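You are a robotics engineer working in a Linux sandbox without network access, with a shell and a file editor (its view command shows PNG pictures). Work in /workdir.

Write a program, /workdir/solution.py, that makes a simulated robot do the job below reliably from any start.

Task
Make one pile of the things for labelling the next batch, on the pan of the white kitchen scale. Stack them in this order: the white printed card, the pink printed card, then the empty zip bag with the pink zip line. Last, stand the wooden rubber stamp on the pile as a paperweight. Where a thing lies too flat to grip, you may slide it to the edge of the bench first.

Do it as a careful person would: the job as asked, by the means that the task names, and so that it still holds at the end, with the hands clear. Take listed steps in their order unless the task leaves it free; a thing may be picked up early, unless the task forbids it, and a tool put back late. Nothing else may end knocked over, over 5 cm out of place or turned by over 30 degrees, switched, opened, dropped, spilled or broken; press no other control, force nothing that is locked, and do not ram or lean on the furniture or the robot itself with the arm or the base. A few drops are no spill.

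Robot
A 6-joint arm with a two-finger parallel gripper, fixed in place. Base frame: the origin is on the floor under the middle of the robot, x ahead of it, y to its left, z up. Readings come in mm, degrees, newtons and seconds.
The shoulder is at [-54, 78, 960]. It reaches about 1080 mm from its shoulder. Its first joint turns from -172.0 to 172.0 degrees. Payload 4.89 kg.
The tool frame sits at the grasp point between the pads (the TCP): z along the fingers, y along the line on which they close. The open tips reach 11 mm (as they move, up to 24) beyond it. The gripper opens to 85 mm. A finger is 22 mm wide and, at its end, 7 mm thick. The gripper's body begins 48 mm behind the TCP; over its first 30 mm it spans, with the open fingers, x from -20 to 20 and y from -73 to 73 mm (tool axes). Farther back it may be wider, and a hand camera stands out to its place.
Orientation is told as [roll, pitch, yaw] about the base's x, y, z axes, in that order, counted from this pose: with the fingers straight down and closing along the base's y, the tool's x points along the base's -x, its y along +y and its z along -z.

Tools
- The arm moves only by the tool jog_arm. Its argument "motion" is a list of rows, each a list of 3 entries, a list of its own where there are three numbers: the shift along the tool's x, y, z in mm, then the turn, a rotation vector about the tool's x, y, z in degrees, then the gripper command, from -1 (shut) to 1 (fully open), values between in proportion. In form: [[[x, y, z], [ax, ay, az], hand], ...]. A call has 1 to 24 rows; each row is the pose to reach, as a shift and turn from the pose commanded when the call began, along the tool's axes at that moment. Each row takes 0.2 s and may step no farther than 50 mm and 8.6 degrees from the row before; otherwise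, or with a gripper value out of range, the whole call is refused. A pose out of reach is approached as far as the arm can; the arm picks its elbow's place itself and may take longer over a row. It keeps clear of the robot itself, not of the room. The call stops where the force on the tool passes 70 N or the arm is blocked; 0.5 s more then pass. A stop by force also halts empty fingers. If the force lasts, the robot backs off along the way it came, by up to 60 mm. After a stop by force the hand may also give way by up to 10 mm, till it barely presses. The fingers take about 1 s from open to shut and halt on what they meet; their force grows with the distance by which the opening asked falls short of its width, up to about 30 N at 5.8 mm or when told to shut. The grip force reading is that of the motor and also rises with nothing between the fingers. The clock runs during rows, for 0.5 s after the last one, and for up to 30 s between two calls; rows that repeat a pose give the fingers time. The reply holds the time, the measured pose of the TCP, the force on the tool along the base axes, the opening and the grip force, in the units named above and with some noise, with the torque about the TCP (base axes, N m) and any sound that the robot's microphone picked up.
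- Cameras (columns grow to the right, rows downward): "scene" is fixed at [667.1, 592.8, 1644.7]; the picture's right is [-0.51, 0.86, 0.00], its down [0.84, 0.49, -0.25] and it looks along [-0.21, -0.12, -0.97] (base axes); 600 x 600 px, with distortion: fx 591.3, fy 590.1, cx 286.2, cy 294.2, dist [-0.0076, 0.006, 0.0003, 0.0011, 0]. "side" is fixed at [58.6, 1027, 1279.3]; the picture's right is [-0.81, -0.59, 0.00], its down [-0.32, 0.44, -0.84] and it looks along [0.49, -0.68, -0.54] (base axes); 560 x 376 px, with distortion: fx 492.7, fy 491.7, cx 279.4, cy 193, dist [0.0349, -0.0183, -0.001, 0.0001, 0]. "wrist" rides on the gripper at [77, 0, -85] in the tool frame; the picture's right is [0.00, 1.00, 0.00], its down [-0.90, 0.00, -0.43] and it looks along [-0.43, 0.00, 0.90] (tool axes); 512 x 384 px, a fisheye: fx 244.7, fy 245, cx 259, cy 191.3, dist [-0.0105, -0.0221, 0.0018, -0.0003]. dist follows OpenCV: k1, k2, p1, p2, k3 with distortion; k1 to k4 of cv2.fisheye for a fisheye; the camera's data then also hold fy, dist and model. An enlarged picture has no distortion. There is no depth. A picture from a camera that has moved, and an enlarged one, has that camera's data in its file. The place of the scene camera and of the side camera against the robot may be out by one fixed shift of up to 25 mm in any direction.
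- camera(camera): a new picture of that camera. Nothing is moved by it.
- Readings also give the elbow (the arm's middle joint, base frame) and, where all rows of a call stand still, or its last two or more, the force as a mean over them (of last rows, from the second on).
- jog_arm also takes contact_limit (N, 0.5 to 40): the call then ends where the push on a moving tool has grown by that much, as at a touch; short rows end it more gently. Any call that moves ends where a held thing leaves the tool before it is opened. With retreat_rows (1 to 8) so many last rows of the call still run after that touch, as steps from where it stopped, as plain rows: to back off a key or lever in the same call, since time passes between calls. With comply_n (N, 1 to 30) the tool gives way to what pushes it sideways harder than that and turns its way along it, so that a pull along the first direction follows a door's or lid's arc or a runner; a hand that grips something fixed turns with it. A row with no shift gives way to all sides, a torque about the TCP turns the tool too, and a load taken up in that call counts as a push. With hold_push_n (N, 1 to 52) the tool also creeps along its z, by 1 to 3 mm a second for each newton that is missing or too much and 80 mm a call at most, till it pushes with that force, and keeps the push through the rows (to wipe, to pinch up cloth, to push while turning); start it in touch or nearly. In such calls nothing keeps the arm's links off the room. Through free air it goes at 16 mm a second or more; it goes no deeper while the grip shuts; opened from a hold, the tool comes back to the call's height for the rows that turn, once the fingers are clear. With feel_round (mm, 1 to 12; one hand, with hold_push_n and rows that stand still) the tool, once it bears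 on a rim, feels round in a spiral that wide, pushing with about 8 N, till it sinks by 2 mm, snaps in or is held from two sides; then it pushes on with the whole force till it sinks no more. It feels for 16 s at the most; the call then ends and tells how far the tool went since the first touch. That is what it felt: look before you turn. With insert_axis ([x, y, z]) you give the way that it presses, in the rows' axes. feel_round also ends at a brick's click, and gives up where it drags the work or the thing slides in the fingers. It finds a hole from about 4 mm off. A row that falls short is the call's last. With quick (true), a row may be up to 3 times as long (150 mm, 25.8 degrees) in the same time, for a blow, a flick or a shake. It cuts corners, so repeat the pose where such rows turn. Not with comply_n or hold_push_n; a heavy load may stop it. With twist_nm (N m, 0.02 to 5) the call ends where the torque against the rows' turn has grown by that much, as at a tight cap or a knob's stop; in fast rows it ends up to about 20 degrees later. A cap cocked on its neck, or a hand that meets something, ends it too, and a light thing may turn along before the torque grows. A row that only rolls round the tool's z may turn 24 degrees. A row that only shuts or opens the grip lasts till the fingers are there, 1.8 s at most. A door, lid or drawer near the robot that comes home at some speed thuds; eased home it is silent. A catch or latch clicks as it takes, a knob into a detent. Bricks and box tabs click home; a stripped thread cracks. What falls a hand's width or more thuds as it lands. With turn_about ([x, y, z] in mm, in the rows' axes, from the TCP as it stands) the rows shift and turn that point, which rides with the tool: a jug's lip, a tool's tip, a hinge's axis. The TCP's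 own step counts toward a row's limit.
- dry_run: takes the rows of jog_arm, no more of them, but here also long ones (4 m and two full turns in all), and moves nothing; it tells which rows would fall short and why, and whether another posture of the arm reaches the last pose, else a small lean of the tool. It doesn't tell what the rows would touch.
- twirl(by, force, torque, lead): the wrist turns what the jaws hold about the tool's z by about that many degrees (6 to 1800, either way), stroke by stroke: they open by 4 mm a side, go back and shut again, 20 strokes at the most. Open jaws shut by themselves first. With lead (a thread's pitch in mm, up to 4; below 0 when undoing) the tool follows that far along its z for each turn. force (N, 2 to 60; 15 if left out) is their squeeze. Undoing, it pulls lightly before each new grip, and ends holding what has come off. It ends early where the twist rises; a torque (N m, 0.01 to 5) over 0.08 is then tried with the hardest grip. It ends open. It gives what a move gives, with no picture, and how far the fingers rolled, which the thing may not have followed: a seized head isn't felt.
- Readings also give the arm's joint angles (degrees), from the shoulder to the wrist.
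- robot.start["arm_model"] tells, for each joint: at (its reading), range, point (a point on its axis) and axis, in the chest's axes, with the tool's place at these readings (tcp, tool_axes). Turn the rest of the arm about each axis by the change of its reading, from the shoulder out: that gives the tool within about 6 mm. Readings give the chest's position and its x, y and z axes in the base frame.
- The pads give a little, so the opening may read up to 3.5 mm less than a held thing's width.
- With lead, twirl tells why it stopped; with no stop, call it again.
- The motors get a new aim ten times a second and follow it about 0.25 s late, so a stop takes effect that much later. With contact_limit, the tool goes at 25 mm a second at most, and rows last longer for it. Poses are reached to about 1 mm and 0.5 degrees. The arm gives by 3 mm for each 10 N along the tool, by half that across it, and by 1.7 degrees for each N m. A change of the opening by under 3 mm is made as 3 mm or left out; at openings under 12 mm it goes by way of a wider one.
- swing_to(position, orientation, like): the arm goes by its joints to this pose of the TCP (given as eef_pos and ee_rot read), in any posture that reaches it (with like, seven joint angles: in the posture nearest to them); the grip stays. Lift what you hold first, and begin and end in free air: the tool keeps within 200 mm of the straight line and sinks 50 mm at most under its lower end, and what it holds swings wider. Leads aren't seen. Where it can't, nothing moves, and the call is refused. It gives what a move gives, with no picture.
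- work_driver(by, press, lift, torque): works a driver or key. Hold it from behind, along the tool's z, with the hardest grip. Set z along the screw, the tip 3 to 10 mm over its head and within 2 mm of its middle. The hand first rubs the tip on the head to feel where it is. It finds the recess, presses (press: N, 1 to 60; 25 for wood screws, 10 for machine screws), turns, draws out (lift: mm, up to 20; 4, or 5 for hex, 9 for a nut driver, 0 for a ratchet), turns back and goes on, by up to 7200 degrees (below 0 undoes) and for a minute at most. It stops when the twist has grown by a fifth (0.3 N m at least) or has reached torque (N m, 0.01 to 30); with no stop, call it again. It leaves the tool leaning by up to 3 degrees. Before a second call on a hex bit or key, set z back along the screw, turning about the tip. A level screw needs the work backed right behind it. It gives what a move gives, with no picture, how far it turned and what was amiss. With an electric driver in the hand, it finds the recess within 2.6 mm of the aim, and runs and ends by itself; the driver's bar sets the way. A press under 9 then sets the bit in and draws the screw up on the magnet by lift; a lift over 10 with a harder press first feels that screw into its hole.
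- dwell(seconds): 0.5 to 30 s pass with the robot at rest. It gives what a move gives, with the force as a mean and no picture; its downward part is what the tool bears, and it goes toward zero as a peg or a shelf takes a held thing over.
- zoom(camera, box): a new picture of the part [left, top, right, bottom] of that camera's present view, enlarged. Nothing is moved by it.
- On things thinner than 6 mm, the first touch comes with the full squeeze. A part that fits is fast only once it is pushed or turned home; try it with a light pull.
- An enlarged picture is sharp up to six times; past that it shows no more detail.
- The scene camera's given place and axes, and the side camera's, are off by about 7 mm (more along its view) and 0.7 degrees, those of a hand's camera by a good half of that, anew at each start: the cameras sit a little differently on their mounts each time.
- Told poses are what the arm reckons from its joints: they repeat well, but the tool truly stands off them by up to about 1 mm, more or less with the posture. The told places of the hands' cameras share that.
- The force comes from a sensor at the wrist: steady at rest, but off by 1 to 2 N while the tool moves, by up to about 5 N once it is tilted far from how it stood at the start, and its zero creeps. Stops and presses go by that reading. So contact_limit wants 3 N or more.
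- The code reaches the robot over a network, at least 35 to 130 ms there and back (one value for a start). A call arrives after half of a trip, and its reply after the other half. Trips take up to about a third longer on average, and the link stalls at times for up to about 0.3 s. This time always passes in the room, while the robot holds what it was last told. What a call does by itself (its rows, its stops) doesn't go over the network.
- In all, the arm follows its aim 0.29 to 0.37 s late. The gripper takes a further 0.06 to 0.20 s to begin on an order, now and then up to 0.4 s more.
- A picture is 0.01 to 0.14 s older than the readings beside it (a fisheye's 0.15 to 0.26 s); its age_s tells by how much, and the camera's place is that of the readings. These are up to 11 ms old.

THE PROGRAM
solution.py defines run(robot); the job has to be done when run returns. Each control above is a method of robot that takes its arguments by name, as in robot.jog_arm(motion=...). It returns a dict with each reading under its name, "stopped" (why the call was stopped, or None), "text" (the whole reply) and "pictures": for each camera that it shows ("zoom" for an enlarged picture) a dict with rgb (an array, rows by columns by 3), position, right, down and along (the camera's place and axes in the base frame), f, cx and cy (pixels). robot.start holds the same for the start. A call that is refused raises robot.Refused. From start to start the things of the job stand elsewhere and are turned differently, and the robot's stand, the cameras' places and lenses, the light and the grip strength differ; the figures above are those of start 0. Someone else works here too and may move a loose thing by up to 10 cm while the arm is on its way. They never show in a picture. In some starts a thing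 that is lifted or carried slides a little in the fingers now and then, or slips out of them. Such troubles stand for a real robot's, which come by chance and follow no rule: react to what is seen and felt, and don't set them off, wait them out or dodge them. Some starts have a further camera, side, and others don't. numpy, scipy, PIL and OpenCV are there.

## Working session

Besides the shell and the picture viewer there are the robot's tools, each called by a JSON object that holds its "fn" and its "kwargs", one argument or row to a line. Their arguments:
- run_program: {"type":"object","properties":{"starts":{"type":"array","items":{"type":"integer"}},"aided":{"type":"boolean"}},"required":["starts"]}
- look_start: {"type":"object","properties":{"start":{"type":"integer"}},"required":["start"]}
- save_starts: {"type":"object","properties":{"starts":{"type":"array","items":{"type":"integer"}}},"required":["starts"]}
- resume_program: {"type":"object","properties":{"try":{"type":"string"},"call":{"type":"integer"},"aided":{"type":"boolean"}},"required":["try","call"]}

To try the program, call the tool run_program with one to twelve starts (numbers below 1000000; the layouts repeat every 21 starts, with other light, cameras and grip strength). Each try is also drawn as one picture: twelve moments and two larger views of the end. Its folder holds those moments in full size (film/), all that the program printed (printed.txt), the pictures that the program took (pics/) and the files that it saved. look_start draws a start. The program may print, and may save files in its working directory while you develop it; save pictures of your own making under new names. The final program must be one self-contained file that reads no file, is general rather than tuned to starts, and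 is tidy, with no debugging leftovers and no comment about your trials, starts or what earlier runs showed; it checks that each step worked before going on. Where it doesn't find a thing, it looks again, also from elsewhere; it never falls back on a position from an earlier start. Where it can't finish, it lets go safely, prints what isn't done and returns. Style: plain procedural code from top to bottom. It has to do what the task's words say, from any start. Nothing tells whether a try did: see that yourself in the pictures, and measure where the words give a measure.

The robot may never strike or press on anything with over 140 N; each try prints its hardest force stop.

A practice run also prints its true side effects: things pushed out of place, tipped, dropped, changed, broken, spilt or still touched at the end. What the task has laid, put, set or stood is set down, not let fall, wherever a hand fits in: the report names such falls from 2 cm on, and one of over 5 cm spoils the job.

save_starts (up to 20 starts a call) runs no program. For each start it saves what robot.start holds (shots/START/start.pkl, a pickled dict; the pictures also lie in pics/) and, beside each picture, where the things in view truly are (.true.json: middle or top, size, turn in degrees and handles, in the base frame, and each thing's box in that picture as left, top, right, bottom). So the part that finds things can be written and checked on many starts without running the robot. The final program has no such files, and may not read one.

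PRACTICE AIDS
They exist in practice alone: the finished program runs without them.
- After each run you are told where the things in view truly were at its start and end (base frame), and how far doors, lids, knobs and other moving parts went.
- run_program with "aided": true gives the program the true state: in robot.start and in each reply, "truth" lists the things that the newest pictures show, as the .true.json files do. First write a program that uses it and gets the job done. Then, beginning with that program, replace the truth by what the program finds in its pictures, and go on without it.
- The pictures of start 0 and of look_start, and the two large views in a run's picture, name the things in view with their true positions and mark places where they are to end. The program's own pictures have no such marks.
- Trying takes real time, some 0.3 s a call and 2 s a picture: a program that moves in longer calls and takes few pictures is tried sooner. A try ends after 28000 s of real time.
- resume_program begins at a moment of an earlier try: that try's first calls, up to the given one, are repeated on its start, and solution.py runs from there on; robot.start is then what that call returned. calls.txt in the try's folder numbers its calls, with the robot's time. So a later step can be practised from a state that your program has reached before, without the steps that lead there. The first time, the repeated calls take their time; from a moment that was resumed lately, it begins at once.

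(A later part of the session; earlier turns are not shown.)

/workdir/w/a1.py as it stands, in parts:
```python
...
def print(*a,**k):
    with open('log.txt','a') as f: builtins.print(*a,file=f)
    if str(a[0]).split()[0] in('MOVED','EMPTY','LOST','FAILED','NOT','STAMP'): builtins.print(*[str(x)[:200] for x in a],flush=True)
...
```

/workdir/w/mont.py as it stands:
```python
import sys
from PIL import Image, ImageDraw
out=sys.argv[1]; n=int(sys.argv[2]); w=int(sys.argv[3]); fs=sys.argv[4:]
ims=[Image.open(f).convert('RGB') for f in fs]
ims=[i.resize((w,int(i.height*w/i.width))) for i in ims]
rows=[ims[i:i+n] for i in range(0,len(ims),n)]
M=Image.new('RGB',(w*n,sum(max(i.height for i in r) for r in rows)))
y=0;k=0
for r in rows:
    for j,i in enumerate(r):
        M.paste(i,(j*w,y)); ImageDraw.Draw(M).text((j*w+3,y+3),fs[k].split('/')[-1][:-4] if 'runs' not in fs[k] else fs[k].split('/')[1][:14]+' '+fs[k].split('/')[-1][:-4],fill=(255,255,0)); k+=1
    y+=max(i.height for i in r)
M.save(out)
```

```bash
cd /workdir; cat w/sol.py | sed -n 1,440p
```

```text
"""Pile the white card, the pink card and the zip bag on the scale's pan, then stand the stamp on top.

Each sheet is slid over the bench's edge, taken by its faces and laid down far end first.
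Lengths are in mm, angles in degrees, places in the robot's base frame.
"""

from types import SimpleNamespace

import cv2
import numpy as np
from scipy.optimize import least_squares, minimize
from scipy.spatial.transform import Rotation

UP = np.array([0.0, 0.0, 1.0])
FINGERS_DOWN = np.diag([-1.0, 1.0, -1.0])

# The workplace. Outlines are length, width and corner radius.
BENCH = 720.0
EDGE_TAPE = 14.0
CARD = (127.0, 76.0, 0.0)
BAG = (125.0, 85.0, 0.0)
SCALE = (220.0, 170.0, 15.0)
PAN_LEVEL = BENCH + 18.0
PAN_SHIFT = 18.0
KNOB_HEIGHT = 62.0

# Heights of the tool, tilts of the fingers below level, and finger openings.
TRAVEL_LEVEL = BENCH + 305.0
HOVER = 140.0
SCOOP_TILT = 22.0
LAY_TILT = 46.0
PRESS_GAP = 30.0
SCOOP_GAP = 50.0
STAMP_GAP = 70.0
WIDE = 85.0

PILE = ("white card", "pink card", "zip bag", "stamp")
ANY_YAW = np.arange(-90, 90, 5)


class Unfinished(Exception):
    """A step could not be done."""


# ---------------------------------------------------------------- geometry


def heading(yaw):
    return np.array([np.cos(np.radians(yaw)), np.sin(np.radians(yaw)), 0.0])


def wrapped(angle, period=360.0):
    return (angle + period / 2) % period - period / 2


def at_level(point, z):
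    return np.array([point[0], point[1], z], float)


def apart(a, b):
    return float(np.hypot(a[0] - b[0], a[1] - b[1]))


def outside(points, size, centre, yaw):
    """Distance of points from a rounded rectangle, negative within it."""
    local = (points - centre) @ np.c_[heading(yaw), heading(yaw + 90)]
    beyond = np.abs(local) - np.array(size[:2]) / 2 + size[2]
    return np.linalg.norm(np.maximum(beyond, 0), axis=-1) + np.minimum(beyond.max(-1), 0) - size[2]


def rim(size, centre, yaw, count=30):
    """Points along the four straight sides of an outline, and their outward normals."""
    points, normals = [], []
    for side in range(4):
        normal, along = heading(yaw + 90 * side), heading(yaw + 90 * side + 90)
        half = size[1 - side % 2] / 2 - size[2] - 3
        points += [centre + normal * size[side % 2] / 2 + t * along for t in np.linspace(-half, half, count)]
        normals += [normal] * count
    return np.array(points), np.array(normals)


def edgewise(yaw, tilt):
    """Tool axes with the fingers pointing along yaw, tilt below level, one finger over the other."""
    z = heading(yaw) * np.cos(np.radians(tilt)) - UP * np.sin(np.radians(tilt))
    x = heading(yaw + 90)
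    return np.c_[x, np.cross(z, x), z]


def leaning(yaw, lean=0.0):
    """Tool axes with the fingers side by side, pointing down and by lean towards yaw."""
    return Rotation.from_euler("yz", [-lean, yaw], degrees=True).as_matrix() @ FINGERS_DOWN


def tip_reach(gap):
    """How far the fingertips reach beyond the TCP at this opening."""
    return np.interp(gap, [0, 30, 45, 60, 75, 85], [24, 23.7, 22, 19, 15, 11])


def by_lower_tip(tip, axes, gap):
    """The TCP's place when the lower fingertip of an edgewise tool is at tip."""
    return tip - tip_reach(gap) * axes[:, 2] + gap / 2 * axes[:, 1]


def inland(job, points):
    """How far points lie inside the bench's edge."""
    return (points - job.edge) @ heading(job.inward)


def on_scale(job, point):
    return outside(point, SCALE, job.scale, job.scale_yaw) < 0


def pan_centre(job):
    return job.scale + PAN_SHIFT * heading(job.scale_yaw)


def pile_yaw(job):
    """The direction of the pan's side that leads most nearly away from the bench's edge."""
    return job.inward + wrapped(job.scale_yaw - job.inward, 90)


# ---------------------------------------------------------------- arm


def tool_pose(job):
    turn = Rotation.from_euler("xyz", job.reading["ee_rot"], degrees=True)
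    return np.array(job.reading["eef_pos"], float), turn.as_matrix() @ FINGERS_DOWN


def follow(job, stops, **options):
    """Go straight through stops (place, axes, opening, mm per row). False if halted or out of reach."""
    place, axes = tool_pose(job)
    rows = []
    for goal, goal_axes, gap, pace in stops:
        turn = Rotation.from_matrix(axes.T @ goal_axes).as_rotvec()
        count = int(max(np.linalg.norm(goal - place) / pace, np.degrees(np.linalg.norm(turn)) / 7.5)) + 1
        for part in np.arange(1, count + 1) / count:
            rows.append((place + part * (goal - place), axes @ Rotation.from_rotvec(part * turn).as_matrix(), gap))
        place, axes = goal, goal_axes
    for first in range(0, len(rows), 24):
        place, axes = tool_pose(job)
        batch = rows[first:first + 24]
        motion = [[(axes.T @ (goal - place)).tolist(),
                   Rotation.from_matrix(axes.T @ goal_axes).as_rotvec(degrees=True).tolist(),
                   float(2 * gap / WIDE - 1)] for goal, goal_axes, gap in batch]
        job.reading = job.robot.jog_arm(motion=motion, **options)
        job.gap = batch[-1][2]
        if job.reading["stopped"] or apart(tool_pose(job)[0], batch[-1][0]) > 6:
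            return False
    return True


def move(job, place, axes=None, gap=None, pace=42, **options):
    axes = tool_pose(job)[1] if axes is None else axes
    return follow(job, [(place, axes, job.gap if gap is None else gap, pace)], **options)


def rise(job, level):
    place = tool_pose(job)[0]
    if place[2] < level - 5:
        move(job, at_level(place, level))


def travel(job, place, axes, gap, level):
    """Go to place by a way that keeps at level or above."""
    start, start_axes = tool_pose(job)
    stops = [(at_level(start, level), start_axes, job.gap, 42)] if start[2] < level - 5 else []
    if place[2] < level - 5:
        stops.append((at_level(place, level), axes, gap, 42))
    return follow(job, stops + [(place, axes, gap, 42)])


def set_fingers(job, gap):
    """Open or shut on the spot and return the opening reached."""
    place, axes = tool_pose(job)
    follow(job, [(place, axes, gap, 42)] * 3)
    return job.reading["opening"]


def touch_down(job, depth):
    """Sink until something is felt. False if nothing is met within depth."""
    move(job, tool_pose(job)[0] - depth * UP, pace=4, contact_limit=3)
    return bool(job.reading["stopped"])


def holding(job):
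    return job.gap == 0 and job.reading["opening"] > 0.7


# ---------------------------------------------------------------- pictures


def remounted(pic, mount):
    """The picture with its camera shifted and turned on its mount."""
    axes = np.c_[pic["right"], pic["down"], pic["along"]]
    turned = axes @ Rotation.from_rotvec(mount[3:], degrees=True).as_matrix()
    return dict(pic, position=pic["position"] + axes @ mount[:3],
                right=turned[:, 0], down=turned[:, 1], along=turned[:, 2])


def project(pic, points):
    offset = points - pic["position"]
    x, y, z = offset @ pic["right"], offset @ pic["down"], offset @ pic["along"]
    k = np.append(pic.get("dist", []), np.zeros(4))
    radius = np.hypot(x, y) + 1e-9
    if pic.get("model") == "fisheye":
        t = np.arctan2(radius, z)
        gain = t * (1 + k[0] * t**2 + k[1] * t**4 + k[2] * t**6 + k[3] * t**8) / radius
    else:
        z = np.maximum(z, 1.0)
        t = np.minimum(radius / z, 1.0)
        gain = (1 + k[0] * t**2 + k[1] * t**4) / z
    return np.stack([pic["cx"] + pic["f"] * x * gain, pic["cy"] + pic.get("fy", pic["f"]) * y * gain], -1)


def grid(centre, reach, step, yaw=0.0):
    """Level points round centre; rows run along yaw."""
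    along, across = (step * np.arange(-int(r / step), int(r / step) + 1) for r in np.broadcast_to(reach, 2))
    return centre + along[:, None, None] * heading(yaw) + across[None, :, None] * heading(yaw + 90)


def sample(pic, layer, points):
    """What a layer of the picture shows at these points of the room; 0 out of view."""
    pixels = project(pic, points).astype(np.float32)
    return cv2.remap(layer, pixels[..., 0], pixels[..., 1], cv2.INTER_LINEAR)


def snap(job):
    return remounted(job.robot.camera(camera="wrist")["pictures"]["wrist"], job.mount)


def enlarge(job, pic, centre, reach, yaw=0.0):
    """A close-up of the area round centre in the present wrist picture, or that picture if it lies outside."""
    pixels = project(pic, grid(centre, reach, 4, yaw)).reshape(-1, 2)
    low = np.maximum(pixels.min(0), 0).astype(int)
    high = np.minimum(pixels.max(0) + 1, pic["rgb"].shape[1::-1]).astype(int)
    if (high - low).min() < 16:
        return pic
    return remounted(job.robot.zoom(camera="wrist", box=[*low.tolist(), *high.tolist()])["pictures"]["zoom"], job.mount)


def colours(pic):
    return cv2.GaussianBlur(pic["rgb"].astype(np.float32), (0, 0), 0.7)


def greenness(pic):
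    red, green, blue = cv2.split(colours(pic))
    return (green - (red + blue) / 2) / (green + 10)


def paleness(pic):
    """1 on paper and the scale, -1 on the cloth, 0 where the hand or the lens's rim may hide them."""
    level = colours(pic).min(2)
    green = greenness(pic) > 0.2
    cloth = np.median(level[green]) if green.any() else 40.0
    white = max(np.percentile(level, 99), cloth + 80)
    pale = np.clip(((level - cloth) / (white - cloth) - 0.4) / 0.2, -1, 1).astype(np.float32)
    if pic.get("model") == "fisheye":
        rows, columns = np.indices(level.shape)
        pale[(rows > pic["cy"] + 20) & ~green & (pale < 0.5)] = 0
        pale[np.hypot(rows - pic["cy"], columns - pic["cx"]) > pic["f"]] = 0
    return pale


def woodiness(pic):
    hue, saturation, value = cv2.split(cv2.cvtColor(colours(pic), cv2.COLOR_RGB2HSV))
    return ((hue > 16) & (hue < 42) & (saturation > 0.32) & (value > 50)).astype(np.float32)


def marks(pic, points, zipped):
    """Thin marks on a pale ground at points 1 mm apart: a pink zip line, or else dark print."""
    red, green, blue = cv2.split(sample(pic, colours(pic), points))
    brush = np.ones((7, 7), np.uint8)
    ground = cv2.morphologyEx(green, cv2.MORPH_CLOSE, brush)
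    if zipped:
        mark = cv2.morphologyEx(red - green, cv2.MORPH_TOPHAT, brush) / (ground + 20) - 0.1
    else:
        mark = cv2.morphologyEx(red, cv2.MORPH_BLACKHAT, brush) / (ground + 20) - 0.05
    return cv2.GaussianBlur(np.maximum(mark, 0) * (ground > 100), (0, 0), 1.5)


def pinkness(job, pic, centre):
    """The paper's tint, from a close-up that holds nothing else and so is exposed for it."""
    close = enlarge(job, pic, centre, 24)
    rgb = sample(close, colours(close), grid(centre, 24, 1)).reshape(-1, 3)
    rgb = rgb[rgb[:, 1] <= np.median(rgb[:, 1])]
    return float(np.median((rgb[:, 0] + rgb[:, 2]) / (rgb[:, 1] + 1) - 2))


# ---------------------------------------------------------------- finding things in a picture


def peaks(points, scores, yaws, least, spacing):
    """The best places in a stack of score maps, one map for each yaw, as (place, yaw, score)."""
    best, which = scores.max(0), scores.argmax(0)
    found = []
    while best.max() > least and len(found) < 10:
        at = np.unravel_index(best.argmax(), best.shape)
        found.append((points[at], float(yaws[which[at]]), float(best[at])))
        best[np.linalg.norm(points - points[at], axis=-1) < spacing] = 0
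    return found


def fit_outline(pic, pale, size, centre, yaw):
    """Settle an outline on the pale area's borders; the score is the share of it that is seen."""
    offsets = np.arange(-5.0, 6.0)
    weights = -offsets * np.exp(-0.5 * (offsets / 2.5) ** 2)
    points, normals = rim(size, np.zeros(3), 0.0)

    def misfit(x):
        glow = 3 * np.tanh(x[3] / 3)
        local = points[:, None] + (offsets + glow)[:, None] * normals[:, None]
        probes = centre + [x[0], x[1], 0] + local @ np.array([heading(yaw + x[2]), heading(yaw + x[2] + 90), UP])
        return -np.mean(sample(pic, pale, probes) @ weights) / np.abs(weights).sum()

    options = dict(initial_simplex=np.vstack([np.zeros(4), 2 * np.eye(4)]), xatol=0.03, fatol=1e-3)
    best = minimize(misfit, np.zeros(4), method="Nelder-Mead", options=options)
    return centre + [best.x[0], best.x[1], 0], float(yaw + best.x[2]), -float(best.fun)


def outlines(pic, size, centre, reach, least, yaws=ANY_YAW):
    """Pale things of this size within reach of centre, best first, as (centre, yaw, score)."""
    step, blur = 3, 4.0
    pale = paleness(pic)
    margin = int((np.hypot(size[0], size[1]) / 2 + 3 * blur) / step)
    points = grid(centre, reach + margin * step, step)
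    chart = sample(pic, pale, points)
    scores = []
    for yaw in yaws:
        distance = outside(grid(np.zeros(3), margin * step, step), size, np.zeros(3), yaw)
        kernel = -distance * np.exp(-0.5 * (distance / blur) ** 2)
        scores.append(cv2.matchTemplate(chart, (kernel / np.abs(kernel).sum()).astype(np.float32), cv2.TM_CCORR))
    rough = peaks(points[margin:-margin, margin:-margin], np.array(scores), yaws, 0.7 * least, 0.8 * size[1])
    found = []
    for fit in sorted((fit_outline(pic, pale, size, place, yaw) for place, yaw, _ in rough), key=lambda fit: -fit[2]):
        filled = np.mean(sample(pic, pale, grid(fit[0], np.array(size[:2]) / 2 - 4, 3, fit[1])) > -0.5)
        if fit[2] > least and filled > 0.85 and all(apart(fit[0], other[0]) > 40 for other in found):
            found.append(fit)
    return found


def marked_places(pic, sheet, centre, reach):
    """Where the sheet's own print or zip line shows, on any ground, as (centre, yaw, score)."""
    margin = 76
    points = grid(centre, reach + margin, 1)
    chart = marks(pic, points, sheet.zipped)
    middle = (np.array(sheet.marks.shape[::-1]) - 1) / 2
    yaws = np.arange(-180, 180, 3)
    scores = []
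    for yaw in yaws:
        turn = cv2.getRotationMatrix2D(middle.tolist(), float(yaw), 1.0)
        turn[:, 2] += margin - middle
        pattern, area = (cv2.warpAffine(layer, turn, (2 * margin + 1,) * 2)
                         for layer in (sheet.marks, np.ones_like(sheet.marks)))
        own = np.sum(pattern**2)
        seen = cv2.matchTemplate(chart**2, area, cv2.TM_CCORR)
        scores.append(cv2.matchTemplate(chart, pattern, cv2.TM_CCORR) / np.sqrt(own * np.maximum(seen, 0.1 * own)))
    return peaks(points[margin:-margin, margin:-margin], np.array(scores), yaws, 0.65, 40)


def has_zip_line(close, centre, yaw):
    line = marks(close, grid(centre, (58, 34), 1, yaw), True)
    return np.median(line, axis=1).max() > 0.03


def find_edge(pic, centre):
    """The bench's edge on the robot's side of centre, from its dark tape, as (point, inward yaw) or None."""
    layer = np.where(paleness(pic) > -0.5, 0, np.clip(greenness(pic) - 0.3, -0.2, 0)).astype(np.float32)
    best = (0.06, None)
    for yaw in np.arange(-20, 20.1, 0.5):
        points = grid(at_level(centre, BENCH) - 100 * heading(yaw), (150, 200), 1, yaw)[:, ::4]
        profile = sample(pic, layer, points).mean(1)
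        step = np.convolve(profile, np.r_[np.ones(6), 0, -np.ones(6)] / 6, "valid")
        if step.max() > best[0]:
            best = (step.max(), (points[step.argmax() + 6].mean(0) - EDGE_TAPE * heading(yaw), yaw))
    return best[1]


def stamp_parts():
    """Corner points of the stamp's block, neck and knob, from the middle of its foot."""
    block = [[x, y, z] for x in (-30.5, 30.5) for y in (-15.5, 15.5) for z in (5, 16)]
    profiles = [(16, 7.5), (35, 7.5)], [(35, 7.5), (52, 15), (62, 16), (71, 12), (78, 1)]
    turned = [[r * heading(a) + z * UP for z, r in profile for a in range(0, 360, 30)] for profile in profiles]
    return [np.array(part) for part in [block] + turned]


def fit_stamp(pic, wood, blob, level):
    """Fit the standing stamp's silhouette to the wood round blob, as (foot, score)."""
    points = grid(blob, 110, 1)
    seen = sample(pic, wood, points) > 0.5
    eye, parts = pic["position"], stamp_parts()

    def misfit(x):
        drawn = np.zeros(seen.shape, np.uint8)
        for part in parts:
            rays = at_level(x, level) + part @ np.array([heading(x[2]), heading(x[2] + 90), UP]) - eye
            shadow = eye + rays * ((blob[2] - eye[2]) / rays[:, 2])[:, None] - points[0, 0]
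            cv2.fillConvexPoly(drawn, cv2.convexHull((16 * shadow[:, 1::-1]).astype(np.int32)), 1, shift=4)
        return -np.sum(seen & (drawn > 0)) / max(np.sum(seen | (drawn > 0)), 1)

    guesses = [np.array([blob[0], blob[1], yaw]) for yaw in (0, 45, 90, 135)]
    fits = [minimize(misfit, guess, method="Nelder-Mead",
                     options=dict(initial_simplex=guess + np.vstack([np.zeros(3), np.diag([8, 8, 20])]), xatol=0.2))
            for guess in guesses]
    best = min(fits, key=lambda fit: fit.fun)
    return at_level(best.x, level), -float(best.fun)


def spot_stamp(job, pic, centre, reach):
    """The foot of the stamp standing within reach of centre, or None."""
    wood = woodiness(pic)
    points = grid(at_level(centre, BENCH + 35), reach, 2)
    chart = (sample(pic, wood, points) > 0.5) & (inland(job, points) > -20)
    count, labels = cv2.connectedComponents(chart.astype(np.uint8))
    blobs = [points[labels == label] for label in range(1, count)]
    fits = []
    for blob in (blob.mean(0) for blob in blobs if 200 < len(blob) < 2500):
        foot, score = fit_stamp(pic, wood, blob, BENCH)
        fits.append(fit_stamp(pic, wood, blob, PAN_LEVEL + 2) if on_scale(job, foot) else (foot, score))
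    foot, score = max(fits, key=lambda fit: fit[1], default=(None, 0))
    return foot if score > 0.65 else None


# ---------------------------------------------------------------- getting to know the bench


def look_down(job, place, height, yaw, gap, level=0.0):
    """A wrist picture with the camera straight over place and the tool at height over the bench."""
    axes = leaning(yaw)
    travel(job, at_level(place, BENCH + height) - 77 * axes[:, 0], axes, gap, level)
    return snap(job)


def viewpoints(job):
    """Places to look for the sheets from: where the scene camera sees cards, then an arc round the robot."""
    pic = job.robot.camera(camera="scene")["pictures"]["scene"]
    middle = pic["position"] + pic["along"] * (BENCH - pic["position"][2]) / pic["along"][2]
    cards = [centre for centre, _, _ in outlines(pic, CARD, middle, 600, 0.65)]
    return ([np.mean(cards, axis=0)] if cards else []) + [650 * heading(yaw) for yaw in (60, 40, 20, 0, -25)]
```

```bash
cd /workdir; cat w/sol.py | sed -n 441,900p; cat w/dev.py
```

```text
def spot_sheets(pic, place):
    """The outlines of the two cards and the bag, or None unless all three are seen."""
    cards, bags = (outlines(pic, size, at_level(place, BENCH + 1), 330, 0.8) for size in (CARD, BAG))
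    return cards[:2] + bags[:1] if len(cards) >= 2 and bags else None


def solve_mount(tracks):
    """The shift and turn of the wrist camera that make all sightings of each sheet agree."""
    def resighted(pic, points, mount):
        true = remounted(pic, mount)
        rays = (points - pic["position"]) @ np.c_[pic["right"], pic["down"], pic["along"]]
        rays = rays @ np.array([true["right"], true["down"], true["along"]])
        return true["position"] + rays * ((points[:, 2] - true["position"][2]) / rays[:, 2])[:, None]

    def residuals(mount):
        errors = [mount[:3] / 3.0, mount[3:] / 0.4]
        for track in tracks:
            seen = np.array([resighted(pic, points, mount) for pic, points in track])
            errors.append(np.ravel(seen - seen.mean(0)) / 0.5)
        return np.concatenate(errors)

    return least_squares(residuals, np.zeros(6), loss="soft_l1").x


def calibrate(job, pics, seen):
    """Set the camera's mount from pictures of the same outlines. False if one of them moved meanwhile."""
    tracks = []
    for size, (centre, yaw, _) in zip((CARD, CARD, BAG), seen):
        fits = [(pic, outlines(pic, size, centre, 21, 0.75, yaw + np.arange(-5, 6, 5))) for pic in pics]
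        tracks.append([(pic, fit[0][0] + np.outer([-25, 25], heading(fit[0][1]))) for pic, fit in fits if fit])
    if sum(len(track) == len(pics) for track in tracks) < 2:
        return False
    job.mount = solve_mount([track for track in tracks if track])
    return True


def learn_sheets(job, pic, seen):
    """Tell the sheets apart and keep their marks. False if the picture leaves any doubt."""
    sheets = []
    for size, (centre, yaw, _) in zip((CARD, CARD, BAG), seen):
        fits = outlines(pic, size, centre, 21, 0.75, yaw + np.arange(-5, 6, 5))
        if not fits:
            return False
        centre, yaw, _ = fits[0]
        close = enlarge(job, pic, centre, (68, 48), yaw)
        zipped = size == BAG
        if has_zip_line(close, centre, yaw) != zipped:
            return False
        pattern = marks(close, grid(centre, np.array(size[:2]) / 2 - 3, 1, yaw), zipped)
        tint = None if zipped else pinkness(job, pic, centre)
        sheets.append(SimpleNamespace(size=size, zipped=zipped, centre=centre, yaw=yaw, marks=pattern, tint=tint))
    white, pink = sorted(sheets[:2], key=lambda card: card.tint)
    job.sheets = [white, pink, sheets[2]]
    for layer, sheet in enumerate(job.sheets):
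        sheet.layer, sheet.name = layer, PILE[layer]
    return pink.tint - white.tint > 0.04


def spot_scale(job, pic, centre, reach, least, yaws=ANY_YAW):
    """Update the scale's place from the picture. False if it isn't seen."""
    fits = outlines(pic, SCALE, at_level(centre, PAN_LEVEL), reach, least, yaws)
    if fits:
        job.scale = fits[0][0]
        job.scale_yaw += wrapped(fits[0][1] - job.scale_yaw, 180)
    return bool(fits)


def track_scale(job, pic):
    """Follow the scale, which may have been moved a little, in a picture that shows only part of it."""
    return spot_scale(job, pic, job.scale, 120, 0.33, job.scale_yaw + np.arange(-40, 41, 4))


def learn_scale(job, overview):
    """Find the scale and the end at which it has its display."""
    places = [overview["position"] + 300 * heading(job.inward + turn) for turn in (0, -45, 45)]
    if spot_scale(job, overview, overview["position"], 450, 0.4):
        places.insert(0, job.scale - 40 * heading(job.inward))
    for place in places:
        pic = look_down(job, place, TRAVEL_LEVEL - BENCH, job.inward, WIDE, TRAVEL_LEVEL)
        if spot_scale(job, pic, place, 300, 0.8):
            dark = 1 - sample(pic, paleness(pic), grid(job.scale, (100, 72), 2, job.scale_yaw))
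            shade = sample(pic, colours(pic)[..., 1], grid(job.scale, (100, 72), 2, job.scale_yaw))
            if shade[:15].std() < shade[-15:].std():
                job.scale_yaw += 180
            return
    raise Unfinished("the scale was not found")


def survey(job):
    """Find the sheets, the bench's edge, the scale and the stamp, and set the wrist camera right."""
    height = TRAVEL_LEVEL - BENCH
    rise(job, TRAVEL_LEVEL)
    for place in viewpoints(job):
        for _ in range(3):
            job.mount = np.zeros(6)
            overview = look_down(job, place, height, 0, WIDE, TRAVEL_LEVEL)
            seen = spot_sheets(overview, place)
            if seen is None:
                break
            place = np.mean([centre for centre, _, _ in seen], axis=0)
            if apart(place, overview["position"]) > 100:
                continue
            turned = look_down(job, place + [0, 45, 0], HOVER + 30, -90, WIDE)
            low = look_down(job, place - [30, 0, 0], HOVER + 10, 0, WIDE)
            if not (calibrate(job, [overview, turned, low], seen) and learn_sheets(job, remounted(low, job.mount), seen)):
                continue
            overview = remounted(overview, job.mount)
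            edge = find_edge(overview, place)
            if edge is not None:
                job.edge, job.inward = edge
                learn_scale(job, overview)
                job.stamp = spot_stamp(job, overview, place, 650)
                return
    raise Unfinished("the two cards, the bag and the bench's edge were not all found")


# ---------------------------------------------------------------- sheets


def is_sheet(job, pic, sheet, centre, yaw):
    """Whether the thing at centre is this very sheet."""
    if sheet.zipped:
        return has_zip_line(enlarge(job, pic, centre, (68, 48), yaw), centre, yaw)
    tint = pinkness(job, pic, centre)
    return sheet is min(job.sheets[:2], key=lambda card: abs(card.tint - tint))


def spot_sheet(job, pic, sheet, place):
    """Update the sheet's place from the picture: by its outline on the cloth, else by its marks."""
    place = at_level(place, (PAN_LEVEL if on_scale(job, place) else BENCH) + 1)
    for centre, yaw, _ in outlines(pic, sheet.size, at_level(place, BENCH + 1), 120, 0.8):
        if apart(centre, sheet.centre) < 10 or is_sheet(job, pic, sheet, centre, yaw):
            sheet.centre, sheet.yaw = centre, yaw
            return True
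    for centre, yaw, _ in sorted(marked_places(enlarge(job, pic, place, 110), sheet, place, 70),
                                 key=lambda fit: apart(fit[0], place)):
        if sheet.zipped or is_sheet(job, pic, sheet, centre, yaw):
            sheet.centre, sheet.yaw = centre, yaw
            return True
    return False


def sight_sheet(job, sheet):
    """Look at the sheet from close above where it is thought to be."""
    place = sheet.centre
    gap = WIDE if on_scale(job, place) else PRESS_GAP
    pic = look_down(job, place + 22 * heading(job.inward + 90), HOVER + 10, job.inward - 90, gap, BENCH + HOVER)
    if on_scale(job, place):
        track_scale(job, pic)
    return spot_sheet(job, pic, sheet, place)


def search_sheet(job, sheet):
    """Look for a lost sheet from high up: where it was, at the scale, and along the bench's edge."""
    shore = sheet.centre - (inland(job, sheet.centre) - 120) * heading(job.inward)
    along = heading(job.inward + 90)
    for place in (sheet.centre, (shore + job.scale) / 2, job.scale, shore + 150 * along, shore - 200 * along):
        pic = look_down(job, place - 30 * heading(job.inward), TRAVEL_LEVEL - BENCH, job.inward, WIDE, TRAVEL_LEVEL)
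        track_scale(job, pic)
        pale = [centre for centre, _, _ in outlines(pic, sheet.size, at_level(place, BENCH + 1), 240, 0.3)]
        if any(spot_sheet(job, pic, sheet, centre) for centre in pale + [place, pan_centre(job)]):
            return
    raise Unfinished(f"the {sheet.name} was not found")


def overhang(sheet):
    """How far a sheet is slid out: the limp bag would hang down if it went as far as a card."""
    return 28.0 if sheet.zipped else 36.0


def at_edge(job, sheet):
    out = sheet.size[0] / 2 - inland(job, sheet.centre)
    return abs(out - overhang(sheet)) < 5 and abs(wrapped(sheet.yaw - job.inward, 180)) < 6


def way_to_edge(job, sheet):
    """Poses (centre, yaw) by which the sheet reaches the edge end on, as clear of other things as can be."""
    others = [(other.size, other.centre, other.yaw) for other in job.sheets if other is not sheet]
    others.append((SCALE, job.scale, job.scale_yaw))
    if job.stamp is not None:
        others.append(((150.0, 150.0, 75.0), job.stamp, 0.0))
    inward, along = heading(job.inward), heading(job.inward + 90)
    square = sheet.yaw + wrapped(job.inward - sheet.yaw, 180)
    out = (sheet.size[0] / 2 - overhang(sheet) - inland(job, sheet.centre)) * inward

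    def cost(way):
        poses = [(sheet.centre, sheet.yaw)] + way
        crowding = 0.0
        for (start, start_yaw), (end, end_yaw) in zip(poses, poses[1:]):
            length = apart(start, end) + abs(end_yaw - start_yaw)
            for part in np.linspace(0.125, 1, 8):
                points = rim(sheet.size, start + part * (end - start), start_yaw + part * (end_yaw - start_yaw), 8)[0]
                crowding += length * (0.02 + sum(max(0, 6 - outside(points, *other).min()) for other in others))
        return crowding

    ways = [[(sheet.centre + out, square)]]
    for aside in np.arange(-160, 161, 10):
        lane = sheet.centre + aside * along
        ways += [[(lane, yaw), (lane + out, square)] for yaw in (sheet.yaw, square)]
    return min(ways, key=cost)


def drag(job, sheet, way):
    """Press the sheet with both fingertips and move it through the poses of way."""
    yaw = job.inward + wrapped(sheet.yaw - job.inward, 180)
    lead = 0 if on_scale(job, sheet.centre) else 10
    press = sheet.centre + lead * heading(yaw) + tip_reach(PRESS_GAP) * UP
    axes = edgewise(yaw, 90)
    follow(job, [(press + 50 * UP, axes, PRESS_GAP, 42), (press + 10 * UP, axes, PRESS_GAP, 20)])
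    if touch_down(job, 20):
        pic = snap(job)
        level = tool_pose(job)[0][2]
        shown = sample(pic, paleness(pic), grid(sheet.centre + 24 * heading(yaw + 90), (55, 7), 2, yaw))
        if np.mean(shown > -0.5) > 0.9:
            turned = [(centre, yaw + goal - sheet.yaw) for centre, goal in way]
            follow(job, [(at_level(centre + lead * heading(goal), level), edgewise(goal, 90), PRESS_GAP, 9)
                         for centre, goal in turned], hold_push_n=5)
            sheet.centre, sheet.yaw = way[-1]
    move(job, tool_pose(job)[0] + 20 * UP, pace=12)


def scoop(job, sheet):
    """Take the overhanging end by its faces. Returns how deep it lies in the fingers, or None."""
    inward = heading(job.inward)
    end = sheet.centre - sheet.size[0] / 2 * heading(job.inward + wrapped(sheet.yaw - job.inward, 180))
    out = -inland(job, end)
    brink = at_level(end + out * inward, BENCH)
    axes = edgewise(job.inward, SCOOP_TILT)

    def place(short, height):
        return by_lower_tip(brink - short * inward + height * UP, axes, SCOOP_GAP)

    follow(job, [(place(out + 16, 45), axes, SCOOP_GAP, 42), (place(out + 16, -23), axes, SCOOP_GAP, 25),
                 (place(12, -23), axes, SCOOP_GAP, 15)])
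    move(job, place(3, -23), pace=5, contact_limit=4)
    short = (place(0, 0) - tool_pose(job)[0]) @ inward + (3 if job.reading["stopped"] else 0)
    follow(job, [(place(short, -23), axes, SCOOP_GAP, 6), (place(short, 1), axes, SCOOP_GAP, 6)])
    set_fingers(job, 0)
    if holding(job):
        return out - short + (-1 if sheet.zipped else 2)
    follow(job, [(place(short, 1), axes, SCOOP_GAP, 42), (place(out + 16, -10), axes, SCOOP_GAP, 15)])
    return None


def lay(job, sheet, depth):
    """Carry the held sheet to the pan, set its far end down and lower the rest after it."""
    free = sheet.size[0] - depth
    skid = -3 if sheet.zipped else 6 if sheet.layer else 12

    def swing(angle, slack=0.0):
        """Where the fingertips hold the sheet at angle over its far end."""
        forward = heading(pile_yaw(job))
        far = pan_centre(job) + (sheet.size[0] / 2 - skid) * forward + 1.5 * sheet.layer * UP
        return far - (free * np.cos(np.radians(angle)) + slack) * forward + free * np.sin(np.radians(angle)) * UP

    def stop(tip, gap, pace):
        axes = edgewise(pile_yaw(job), LAY_TILT)
        return by_lower_tip(tip, axes, gap), axes, gap, pace

    first, last = (84, 22) if sheet.zipped else (54, 34)
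    place, axes = tool_pose(job)
    inward = heading(job.inward)
    clear = 135 if sheet.zipped else 90
    way = [(place + 50 * UP + 10 * inward, axes, 0, 15), (place + clear * UP + 60 * inward, axes, 0, 20)]
    for _ in range(3):
        aimed = pan_centre(job)
        if not (follow(job, way + [stop(swing(first) + 23 * UP, 0, 25)]) and holding(job)):
            return False
        if not track_scale(job, snap(job)):
            move(job, tool_pose(job)[0] + 100 * UP, pace=25)
            if not track_scale(job, snap(job)):
                return False
        if apart(aimed, pan_centre(job)) < 8:
            break
        way = []
    arc = [stop(swing(angle), 0, 14) for angle in np.linspace(first, last, 12 if sheet.zipped else 6)]
    if not follow(job, [stop(swing(first) + 5 * UP, 0, 12)] + arc):
        return False
    release = []
    for part in np.linspace(1 / 7, 1, 7):
        tip = swing(last + part * (5.5 - last), 4 * part if sheet.zipped else 0)
        release.append(stop(tip, 60 * part, 42))
    back = -heading(pile_yaw(job))
    follow(job, release + [stop(tip + 45 * back, 60, 6), stop(tip + 55 * back + 40 * UP, 60, 20)])
    sheet.centre, sheet.yaw = pan_centre(job) + UP, pile_yaw(job)
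    return True


def pile_sheet(job, sheet):
    """Look at the sheet and take the next step with it, till it lies in the middle of the pan."""
    for _ in range(14):
        expected = sheet.centre
        if not sight_sheet(job, sheet):
            search_sheet(job, sheet)
        elif apart(sheet.centre, expected) > 40:
            continue
        elif on_scale(job, sheet.centre):
            if apart(sheet.centre, pan_centre(job)) < 18:
                return
            drag(job, sheet, [(pan_centre(job) + UP, sheet.yaw + wrapped(pile_yaw(job) - sheet.yaw, 90))])
        elif not at_edge(job, sheet):
            drag(job, sheet, way_to_edge(job, sheet))
        else:
            depth = scoop(job, sheet)
            if depth is not None and not lay(job, sheet, depth):
                let_go(job)
    raise Unfinished(f"the {sheet.name} could not be laid on the pan")


# ---------------------------------------------------------------- stamp


def search_stamp(job):
    """Look for the stamp from high up, along the bench."""
    shore = job.scale - (inland(job, job.scale) - 90) * heading(job.inward)
    for aside in (-150, -350, 100, 300):
        place = shore + aside * heading(job.inward + 90)
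        pic = look_down(job, place, TRAVEL_LEVEL - BENCH, job.inward, WIDE, TRAVEL_LEVEL)
        job.stamp = spot_stamp(job, pic, place, 450)
        if job.stamp is not None:
            return
    raise Unfinished("the stamp was not found standing")


def sight_stamp(job, axes, distance):
    """Look at the stamp from distance back along the line on which the fingers will come to its knob."""
    pic = snap(job)
    if apart(job.stamp, job.scale) < 200:
        track_scale(job, pic)
    job.stamp = spot_stamp(job, pic, job.stamp, 200)
    return job.stamp is not None


def over_knob(job, axes, distance):
    return job.stamp + KNOB_HEIGHT * UP - distance * axes[:, 2]


def take_stamp(job, axes):
    """Close in on the knob, looking again on the way, and grip it."""
    for _ in range(3):
        expected = job.stamp
        move(job, over_knob(job, axes, 55), axes, STAMP_GAP, 30)
        if not sight_stamp(job, axes, 55):
            return False
        if apart(job.stamp, expected) < 8:
            move(job, over_knob(job, axes, 45))
            if not move(job, over_knob(job, axes, 0), pace=5, contact_limit=5):
                break
            if 26 < set_fingers(job, 0) < 35:
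                return True
            set_fingers(job, STAMP_GAP)
            break
    move(job, tool_pose(job)[0] - 60 * axes[:, 2], pace=20)
    return False


def stand_stamp(job, axes):
    """Carry the held stamp along the bench and then in to the pile, set it down by feel and let go."""
    inward = heading(job.inward)
    lifted = at_level(tool_pose(job)[0], PAN_LEVEL + KNOB_HEIGHT + 27)
    goal = at_level(pan_centre(job), lifted[2])
    corner = goal - max((goal - lifted) @ inward, 0) * inward
    if not (follow(job, [(lifted, axes, 0, 12), (corner, axes, 0, 25), (goal, axes, 0, 25)]) and holding(job)):
        return False
    if not track_scale(job, snap(job)):
        return False
    if not (move(job, at_level(pan_centre(job), lifted[2]), pace=25) and touch_down(job, 45) and holding(job)):
        return False
    set_fingers(job, STAMP_GAP)
    move(job, tool_pose(job)[0] - 60 * axes[:, 2], pace=15)
    job.stamp = pan_centre(job)
    return True


def weigh_down(job):
    """Look at the stamp and take the next step with it, till it stands in the middle of the pile."""
    axes = leaning(job.inward, 20)
    for _ in range(8):
        if job.stamp is None:
            search_stamp(job)
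        view = over_knob(job, axes, 130)
        if apart(view, tool_pose(job)[0]) > 120:
            shore = tool_pose(job)[0]
            shore = shore - max((shore - view) @ heading(job.inward), 0) * heading(job.inward)
            travel(job, at_level(shore, max(view[2], shore[2])), axes, WIDE, view[2])
        move(job, view, axes, WIDE)
        if not sight_stamp(job, axes, 130):
            continue
        if on_scale(job, job.stamp) and apart(job.stamp, pan_centre(job)) < 12:
            return
        if take_stamp(job, axes) and not stand_stamp(job, axes):
            let_go(job)
    raise Unfinished("the stamp could not be stood on the pile")


# ---------------------------------------------------------------- the job


def let_go(job):
    """Set down whatever is still held, open the fingers and draw back."""
    if holding(job):
        touch_down(job, max(tool_pose(job)[0][2] - BENCH - 25, 0))
    if job.gap == 0:
        set_fingers(job, STAMP_GAP)
        place, axes = tool_pose(job)
        move(job, place - 50 * axes[:, 2], pace=12)
    rise(job, BENCH + HOVER)


def run(robot):
    job = SimpleNamespace(robot=robot, reading=robot.start, gap=WIDE, mount=np.zeros(6), edge=None, inward=0.0,
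                          scale=None, scale_yaw=0.0, sheets=[], stamp=None)
    to_do = list(PILE)
    try:
        survey(job)
        for sheet in job.sheets:
            pile_sheet(job, sheet)
            to_do.remove(sheet.name)
        weigh_down(job)
        print("Done: the white card, the pink card and the zip bag lie on the pan, under the stamp.")
    except (Unfinished, robot.Refused) as trouble:
        let_go(job)
        print(f"Stopped: {trouble}. Not on the pile: {', '.join(to_do)}.")


# ======================= DEV TAIL =======================
import builtins, time as _time, traceback
np.set_printoptions(precision=1, suppress=True, linewidth=200)
_T = {}; _N = [0]; _J = [None]
def LOG(*a):
    with open('log.txt', 'a') as f: builtins.print(*a, file=f)
def _note(r):
    t = r.get('truth')
    if not t: return
    for x in (t['things'] if isinstance(t, dict) else t):
        if 'cracker' in x['name']: continue
        key = 'centre' if 'centre' in x else 'top' if 'top' in x else None
        old = _T.get(x['name'])
        if old and key and np.linalg.norm(np.array(old[key]) - x[key]) > 2.5:
            LOG('        * true', x['name'], old[key], '->', x[key], x.get('yaw', ''), x.get('tilt', ''), x.get('lies_open', ''), x.get('top_z', ''))
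        _T[x['name']] = x
class _Spy:
    def __init__(s, robot): s.r = robot; s.start = robot.start; s.Refused = robot.Refused; _note(robot.start)
    def __getattr__(s, name):
        def call(**kw):
            r = getattr(s.r, name)(**kw); _N[0] += 1
            if name == 'jog_arm':
                LOG('   #%d t%.1f' % (_N[0], r['time']), 'p', r['eef_pos'], 'r', r['ee_rot'], 'F', r['force'], 'o', r['opening'], r['finger_force'], len(kw['motion']), {k: v for k, v in kw.items() if k != 'motion'} or '', (r['stopped'] or '')[:90], r.get('sound') or '')
                if r['stopped'] and 'contact_limit' not in kw: builtins.print('STOP', r['stopped'][:150])
            else: LOG('   #%d' % _N[0], name, kw)
            _note(r); return r
        return call
def _short(v):
    if isinstance(v, float): return round(v, 2)
    if isinstance(v, np.ndarray): return np.round(v, 1).tolist() if v.size < 8 else '..'
    if isinstance(v, (list, tuple)): return [_short(x) for x in v]
    if isinstance(v, SimpleNamespace): return (v.name, _short(v.centre), _short(float(v.yaw))) if hasattr(v, 'name') else '_'
    if isinstance(v, dict): return '_'
    if isinstance(v, np.generic): return _short(v.item())
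    return v
def _wrap(name, loud=False):
    f = globals()[name]
    def g(*a, **k):
        if a and isinstance(a[0], SimpleNamespace) and hasattr(a[0], 'robot'): _J[0] = a[0]
        if loud: LOG('>>', name, *[_short(x) for x in a[1:]])
        t = _time.process_time(); r = f(*a, **k)
        LOG(' ', name, *[_short(x) for x in a if isinstance(x, SimpleNamespace) and hasattr(x, 'name')], '=', _short(r), '(%.1fs)' % (_time.process_time() - t))
        if name in ('track_scale', 'learn_scale'): LOG('    scale', _short(a[0].scale), _short(a[0].scale_yaw))
        if name == 'calibrate': LOG('    mount', np.round(a[0].mount, 2).tolist())
        if name in ('search_sheet', 'let_go'): builtins.print('EVENT', name, _short(a[1:]))
        return r
    globals()[name] = g
for _n in 'outlines marked_places pinkness has_zip_line find_edge fit_stamp spot_stamp calibrate learn_sheets track_scale learn_scale spot_sheet is_sheet way_to_edge'.split(): _wrap(_n)
for _n in 'sight_sheet search_sheet drag scoop lay search_stamp take_stamp stand_stamp let_go'.split(): _wrap(_n, True)
_run = run
def run(robot):
    _run(_Spy(robot))
```

```bash
cd /workdir; cat runs/014_start18/log.txt | cut -c1-260 | sed -n 201,400p; ls runs/014_start18 runs/014_start18/pics | head -150 | tr '\n' ' '
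```

```text
   #70 t110.5 p [470.3, 730.6, 744.7] r [-0.1, 0.0, -88.3] F [-0.1, 0.0, 1.0] o 30.0 0.1 6 {'contact_limit': 3} stopped in row 5: the force on the tool changed by as much as was asked; the commanded pos 
   #71 camera {'camera': 'wrist'}
   #72 t114.0 p [360.1, 730.0, 744.8] r [0.2, 0.2, -89.8] F [1.7, 0.3, 4.6] o 30.0 0.2 13 {'hold_push_n': 5}  
        * true large zip bag [458.0, 730.0, 721.0] -> [349.0, 730.0, 720.0]   1.0 723.0
   #73 t115.2 p [360.2, 729.3, 761.7] r [0.1, 0.1, -89.8] F [-0.3, 0.6, 0.4] o 30.0 0.0 2   
  drag ('zip bag', [351.0, 730.3, 721.0], -0.0) = None (0.0s)
>> sight_sheet ('zip bag', [351.0, 730.3, 721.0], -0.0)
   #74 t116.9 p [350.2, 676.0, 870.8] r [0.1, -0.1, -90.2] F [-0.2, 0.5, 0.5] o 30.0 0.0 5   
   #75 camera {'camera': 'wrist'}
  outlines = [[[351.7, 729.5, 721.0], 0.36, 0.94]] (0.0s)
  spot_sheet ('zip bag', [351.7, 729.5, 721.0], 0.36) = True (0.0s)
  sight_sheet ('zip bag', [351.7, 729.5, 721.0], 0.36) = True (0.1s)
>> scoop ('zip bag', [351.7, 729.5, 721.0], 0.36)
   #76 t121.0 p [295.0, 729.0, 727.7] r [67.8, 0.0, -90.1] F [-0.9, 2.8, 0.9] o 50.0 0.0 16   
   #77 t122.1 p [303.2, 728.8, 728.7] r [67.8, 0.0, -90.1] F [-1.0, 2.3, 0.6] o 50.0 0.1 2 {'contact_limit': 4}  
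   #78 t124.1 p [303.1, 729.7, 751.4] r [67.8, 0.0, -90.1] F [-0.9, 2.1, 0.5] o 50.0 0.1 6   
   #79 t126.2 p [303.1, 729.6, 751.4] r [68.2, -0.1, -89.7] F [-1.0, 2.1, 0.6] o 1.6 21.0 3   
        * true large zip bag [348.0, 730.0, 722.0] -> [357.0, 730.0, 732.0]   1.0 752.0
  scoop ('zip bag', [351.7, 729.5, 721.0], 0.36) = 23.06 (0.0s)
>> lay ('zip bag', [351.7, 729.5, 721.0], 0.36) 23.06
   #80 t131.7 p [661.5, 514.8, 883.0] r [50.0, 0.4, -89.9] F [-0.5, 1.8, 0.7] o 1.6 20.7 24   
        * true large zip bag [357.0, 730.0, 732.0] -> [684.0, 515.0, 834.0]   0.32 885.0
   #81 t133.5 p [761.0, 444.8, 882.0] r [44.0, -0.1, -90.2] F [-0.9, 1.6, 0.6] o 1.6 21.1 5   
        * true large zip bag [684.0, 515.0, 834.0] -> [779.0, 444.0, 831.0]   0.24 885.0
   #82 camera {'camera': 'wrist'}
        * true large zip bag [779.0, 444.0, 831.0] -> [776.0, 444.0, 831.0]   0.24 885.0
  outlines = [[[706.4, 444.4, 738.0], -0.06, 0.5]] (0.1s)
  track_scale = True (0.1s)
    scale [706.4, 444.4, 738.0] -0.06
   #83 t137.2 p [678.8, 444.2, 797.5] r [44.1, -0.1, -90.2] F [0.0, 1.0, 1.1] o 1.6 21.2 14   
        * true large zip bag [776.0, 444.0, 831.0] -> [724.0, 443.0, 764.0]   0.91 799.0
   #84 t141.6 p [637.7, 444.6, 825.2] r [44.0, -0.1, -89.7] F [-0.4, 1.7, 0.1] o 60.4 0.0 18   
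        * true large zip bag [724.0, 443.0, 764.0] -> [719.0, 443.0, 741.0]   1.0 743.0
  lay ('zip bag', [724.4, 444.3, 739.0], -0.06) = True (0.1s)
>> sight_sheet ('zip bag', [724.4, 444.3, 739.0], -0.06)
   #85 t143.7 p [725.0, 388.9, 870.3] r [-0.1, 0.0, -90.3] F [0.1, 0.6, 0.3] o 85.2 0.1 7   
   #86 camera {'camera': 'wrist'}
  outlines = [[[705.7, 444.2, 738.0], -0.05, 0.98]] (0.1s)
  track_scale = True (0.1s)
    scale [705.7, 444.2, 738.0] -0.05
  outlines = [] (0.0s)
   #87 zoom {'camera': 'wrist', 'box': [147, 0, 378, 215]}
  marked_places ('zip bag', [724.4, 444.3, 739.0], -0.06) = [[[721.4, 443.3, 739.0], -3.0, 0.98], [[722.4, 483.3, 739.0], 0.0, 0.73], [[719.4, 403.3, 739.0], -3.0, 0.72]] (0.6s)
  spot_sheet ('zip bag', [721.4, 443.3, 739.0], -3.0) = True (0.6s)
  sight_sheet ('zip bag', [721.4, 443.3, 739.0], -3.0) = True (0.7s)
   #88 t148.2 p [329.6, 388.2, 903.5] r [0.2, -20.2, 0.1] F [-0.3, 1.1, 0.4] o 85.2 0.1 14   
   #89 t149.1 p [330.7, 378.1, 904.4] r [-0.3, -19.9, 0.2] F [-0.1, 1.6, 0.7] o 85.2 0.1 1   
   #90 camera {'camera': 'wrist'}
  fit_stamp = [[375.2, 376.3, 720.0], 0.9] (0.1s)
  spot_stamp = [375.2, 376.3, 720.0] (0.1s)
>> take_stamp ..
   #91 t150.6 p [356.6, 375.9, 833.6] r [0.1, -19.9, -0.5] F [-0.3, 0.5, 1.1] o 70.4 0.0 3   
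   #92 camera {'camera': 'wrist'}
  fit_stamp = [[375.3, 376.5, 720.0], 0.85] (0.0s)
  spot_stamp = [375.3, 376.5, 720.0] (0.1s)
   #93 t151.7 p [359.6, 376.3, 824.3] r [0.2, -19.9, -0.5] F [-0.1, 0.8, 1.2] o 70.4 0.1 1   
   #94 t154.5 p [375.2, 376.4, 782.0] r [0.2, -19.9, -0.5] F [-0.2, 0.7, 0.5] o 70.4 0.0 10 {'contact_limit': 5}  
   #95 t156.4 p [375.2, 376.4, 782.2] r [0.2, -19.9, -0.5] F [-0.4, 0.5, 1.2] o 30.8 20.3 3   
  take_stamp = True (0.1s)
>> stand_stamp ..
   #96 t158.1 p [375.7, 408.0, 826.8] r [0.0, -19.9, 0.0] F [-0.3, 0.1, 0.6] o 0.0 15.6 21  stopped in row 6: the held thing left the tool; the commanded pose is now the measured one 
  stand_stamp = False (0.0s)
>> let_go
   #97 t160.4 p [375.6, 408.1, 826.9] r [0.1, -19.9, 0.0] F [-0.2, 0.1, 0.6] o 70.8 0.0 3   
   #98 t162.1 p [358.3, 407.9, 874.1] r [0.1, -19.9, 0.0] F [0.2, 0.7, 0.2] o 70.8 0.1 5   
  let_go = None (0.0s)
   #99 t163.3 p [330.7, 376.6, 904.4] r [0.2, -20.0, 0.0] F [0.1, 1.2, 1.1] o 85.2 0.0 2   
   #100 camera {'camera': 'wrist'}
  fit_stamp = [[374.4, 375.4, 720.0], 0.9] (0.0s)
  spot_stamp = [374.4, 375.4, 720.0] (0.0s)
>> take_stamp ..
   #101 t164.9 p [355.4, 374.8, 833.2] r [-0.3, -20.1, 0.1] F [-0.1, 0.6, 0.7] o 70.4 0.1 3   
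   #102 camera {'camera': 'wrist'}
  fit_stamp = [[374.1, 375.6, 720.0], 0.86] (0.0s)
  spot_stamp = [374.1, 375.6, 720.0] (0.1s)
   #103 t166.0 p [359.4, 376.3, 824.9] r [-0.3, -20.0, 0.0] F [-0.3, 0.9, 1.5] o 70.4 0.1 1   
   #104 t168.7 p [373.7, 374.7, 782.2] r [-0.3, -20.0, 0.1] F [-0.2, 0.5, 0.7] o 70.4 0.0 10 {'contact_limit': 5}  
   #105 t170.9 p [373.7, 374.9, 781.1] r [-0.3, -20.0, 0.1] F [-0.5, 1.1, 0.6] o 30.8 20.4 3   
  take_stamp = True (0.1s)
>> stand_stamp ..
   #106 t176.0 p [723.9, 443.4, 827.1] r [0.0, -20.0, -0.2] F [-0.8, 1.3, 0.4] o 30.8 21.1 22   
        * true rubber stamp [374.0, 375.0, 759.0] -> [724.0, 444.0, 805.0] 118.0 0  
   #107 camera {'camera': 'wrist'}
  outlines = [[[705.7, 444.2, 738.0], 0.04, 0.59]] (0.1s)
  track_scale = True (0.1s)
    scale [705.7, 444.2, 738.0] 0.04
   #108 t177.1 p [724.1, 444.7, 826.9] r [0.0, -20.1, -0.1] F [-0.7, 0.5, 0.2] o 30.8 20.9 1   
   #109 t179.6 p [723.7, 445.2, 800.9] r [0.0, -20.1, -0.1] F [-0.1, 1.5, 1.7] o 30.8 20.9 12 {'contact_limit': 3} stopped in row 9: the force on the tool changed by as much as was asked; the commanded pos 
        * true rubber stamp [724.0, 445.0, 805.0] -> [724.0, 445.0, 779.0] 118.0 0  
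   #110 t181.6 p [723.5, 445.1, 800.8] r [0.0, -20.1, -0.1] F [-0.5, 1.1, 0.8] o 70.4 0.1 3   
   #111 t183.3 p [703.4, 444.8, 857.1] r [0.0, -20.1, -0.1] F [-0.2, 0.2, -0.2] o 70.4 0.0 5   
  stand_stamp = True (0.1s)
   #112 t184.4 p [678.8, 444.3, 921.7] r [0.0, -20.1, -0.1] F [0.5, 0.6, 0.4] o 85.2 0.0 2   
   #113 camera {'camera': 'wrist'}
  outlines = [[[705.0, 444.3, 738.0], -0.0, 0.97]] (0.1s)
  track_scale = True (0.1s)
    scale [705.0, 444.3, 738.0] -0.0
  fit_stamp = [[738.4, 445.9, 720.0], 0.73] (0.1s)
  fit_stamp = [[724.1, 445.5, 740.0], 0.73] (0.1s)
  fit_stamp = [[879.1, 428.7, 720.0], 0.13] (0.0s)
  spot_stamp = [724.1, 445.5, 740.0] (0.2s)
runs/014_start18: calls.txt film film.png log.txt pics printed.txt solution.py  runs/014_start18/pics: 000_scene.json 000_scene.png 000_side.json 000_side.png 000_wrist.json 000_wrist.png 002_scene.json 002_scene.png 004_wrist.json 004_wrist.png 007_wrist.json 007_wrist.png 009_wrist.json 009_wrist.png 010_zoom.json 010_zoom.png 011_zoom.json 011_zoom.png 012_zoom.json 012_zoom.png 013_zoom.json 013_zoom.png 014_zoom.json 014_zoom.png 017_wrist.json 017_wrist.png 019_wrist.json 019_wrist.png 023_wrist.json 023_wrist.png 028_wrist.json 028_wrist.png 037_wrist.json 037_wrist.png 042_wrist.json 042_wrist.png 043_zoom.json 043_zoom.png 044_zoom.json 044_zoom.png 047_wrist.json 047_wrist.png 050_wrist.json 050_wrist.png 055_wrist.json 055_wrist.png 064_wrist.json 064_wrist.png 069_wrist.json 069_wrist.png 070_zoom.json 070_zoom.png 071_zoom.json 071_zoom.png 072_zoom.json 072_zoom.png 075_wrist.json 075_wrist.png 076_zoom.json 076_zoom.png 077_zoom.json 077_zoom.png 079_wrist.json 079_wrist.png 080_zoom.json 080_zoom.png 081_zoom.json 081_zoom.png 084_wrist.json 084_wrist.png 088_wrist.json 088_wrist.png 093_wrist.json 093_wrist.png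 102_wrist.json 102_wrist.png 107_wrist.json 107_wrist.png 108_zoom.json 108_zoom.png 112_wrist.json 112_wrist.png 114_wrist.json 114_wrist.png 123_wrist.json 123_wrist.png 125_wrist.json 125_wrist.png 131_wrist.json 131_wrist.png 138_wrist.json 138_wrist.png 
```

```bash
cd /workdir; P=runs/014_start18/pics; python3 w/mont.py /tmp/m.png 4 330 $P/012_zoom.png $P/057_zoom.png $P/062_zoom.png $P/066_zoom.png $P/010_zoom.png $P/036_zoom.png $P/055_wrist.png $P/056_zoom.png; python3 - <<'E'
import numpy as np
from PIL import Image
for n in ['012','057','062','066','010','036']:
    a=np.array(Image.open(f'/workdir/runs/014_start18/pics/{n}_zoom.png').convert('RGB')).reshape(-1,3)
    print(n,a.shape,np.percentile(a,[10,25,50,75,90],axis=0).tolist())
E
```

```text
012 (262144, 3) [[35.0, 55.0, 34.0], [41.0, 61.0, 39.0], [53.0, 74.0, 50.0], [252.0, 203.0, 202.0], [255.0, 228.0, 223.0]]Traceback (most recent call last):
  File "/workdir/w/mont.py", line 4, in <module>
    ims=[Image.open(f).convert('RGB') for f in fs]
         ~~~~~~~~~~^^^
    fp = builtins.open(filename, "rb")
FileNotFoundError: [Errno 2] No such file or directory: 'runs/014_start18/pics/057_zoom.png'
Traceback (most recent call last):
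  File "<stdin>", line 4, in <module>
FileNotFoundError: [Errno 2] No such file or directory: '/workdir/runs/014_start18/pics/057_zoom.png'
```

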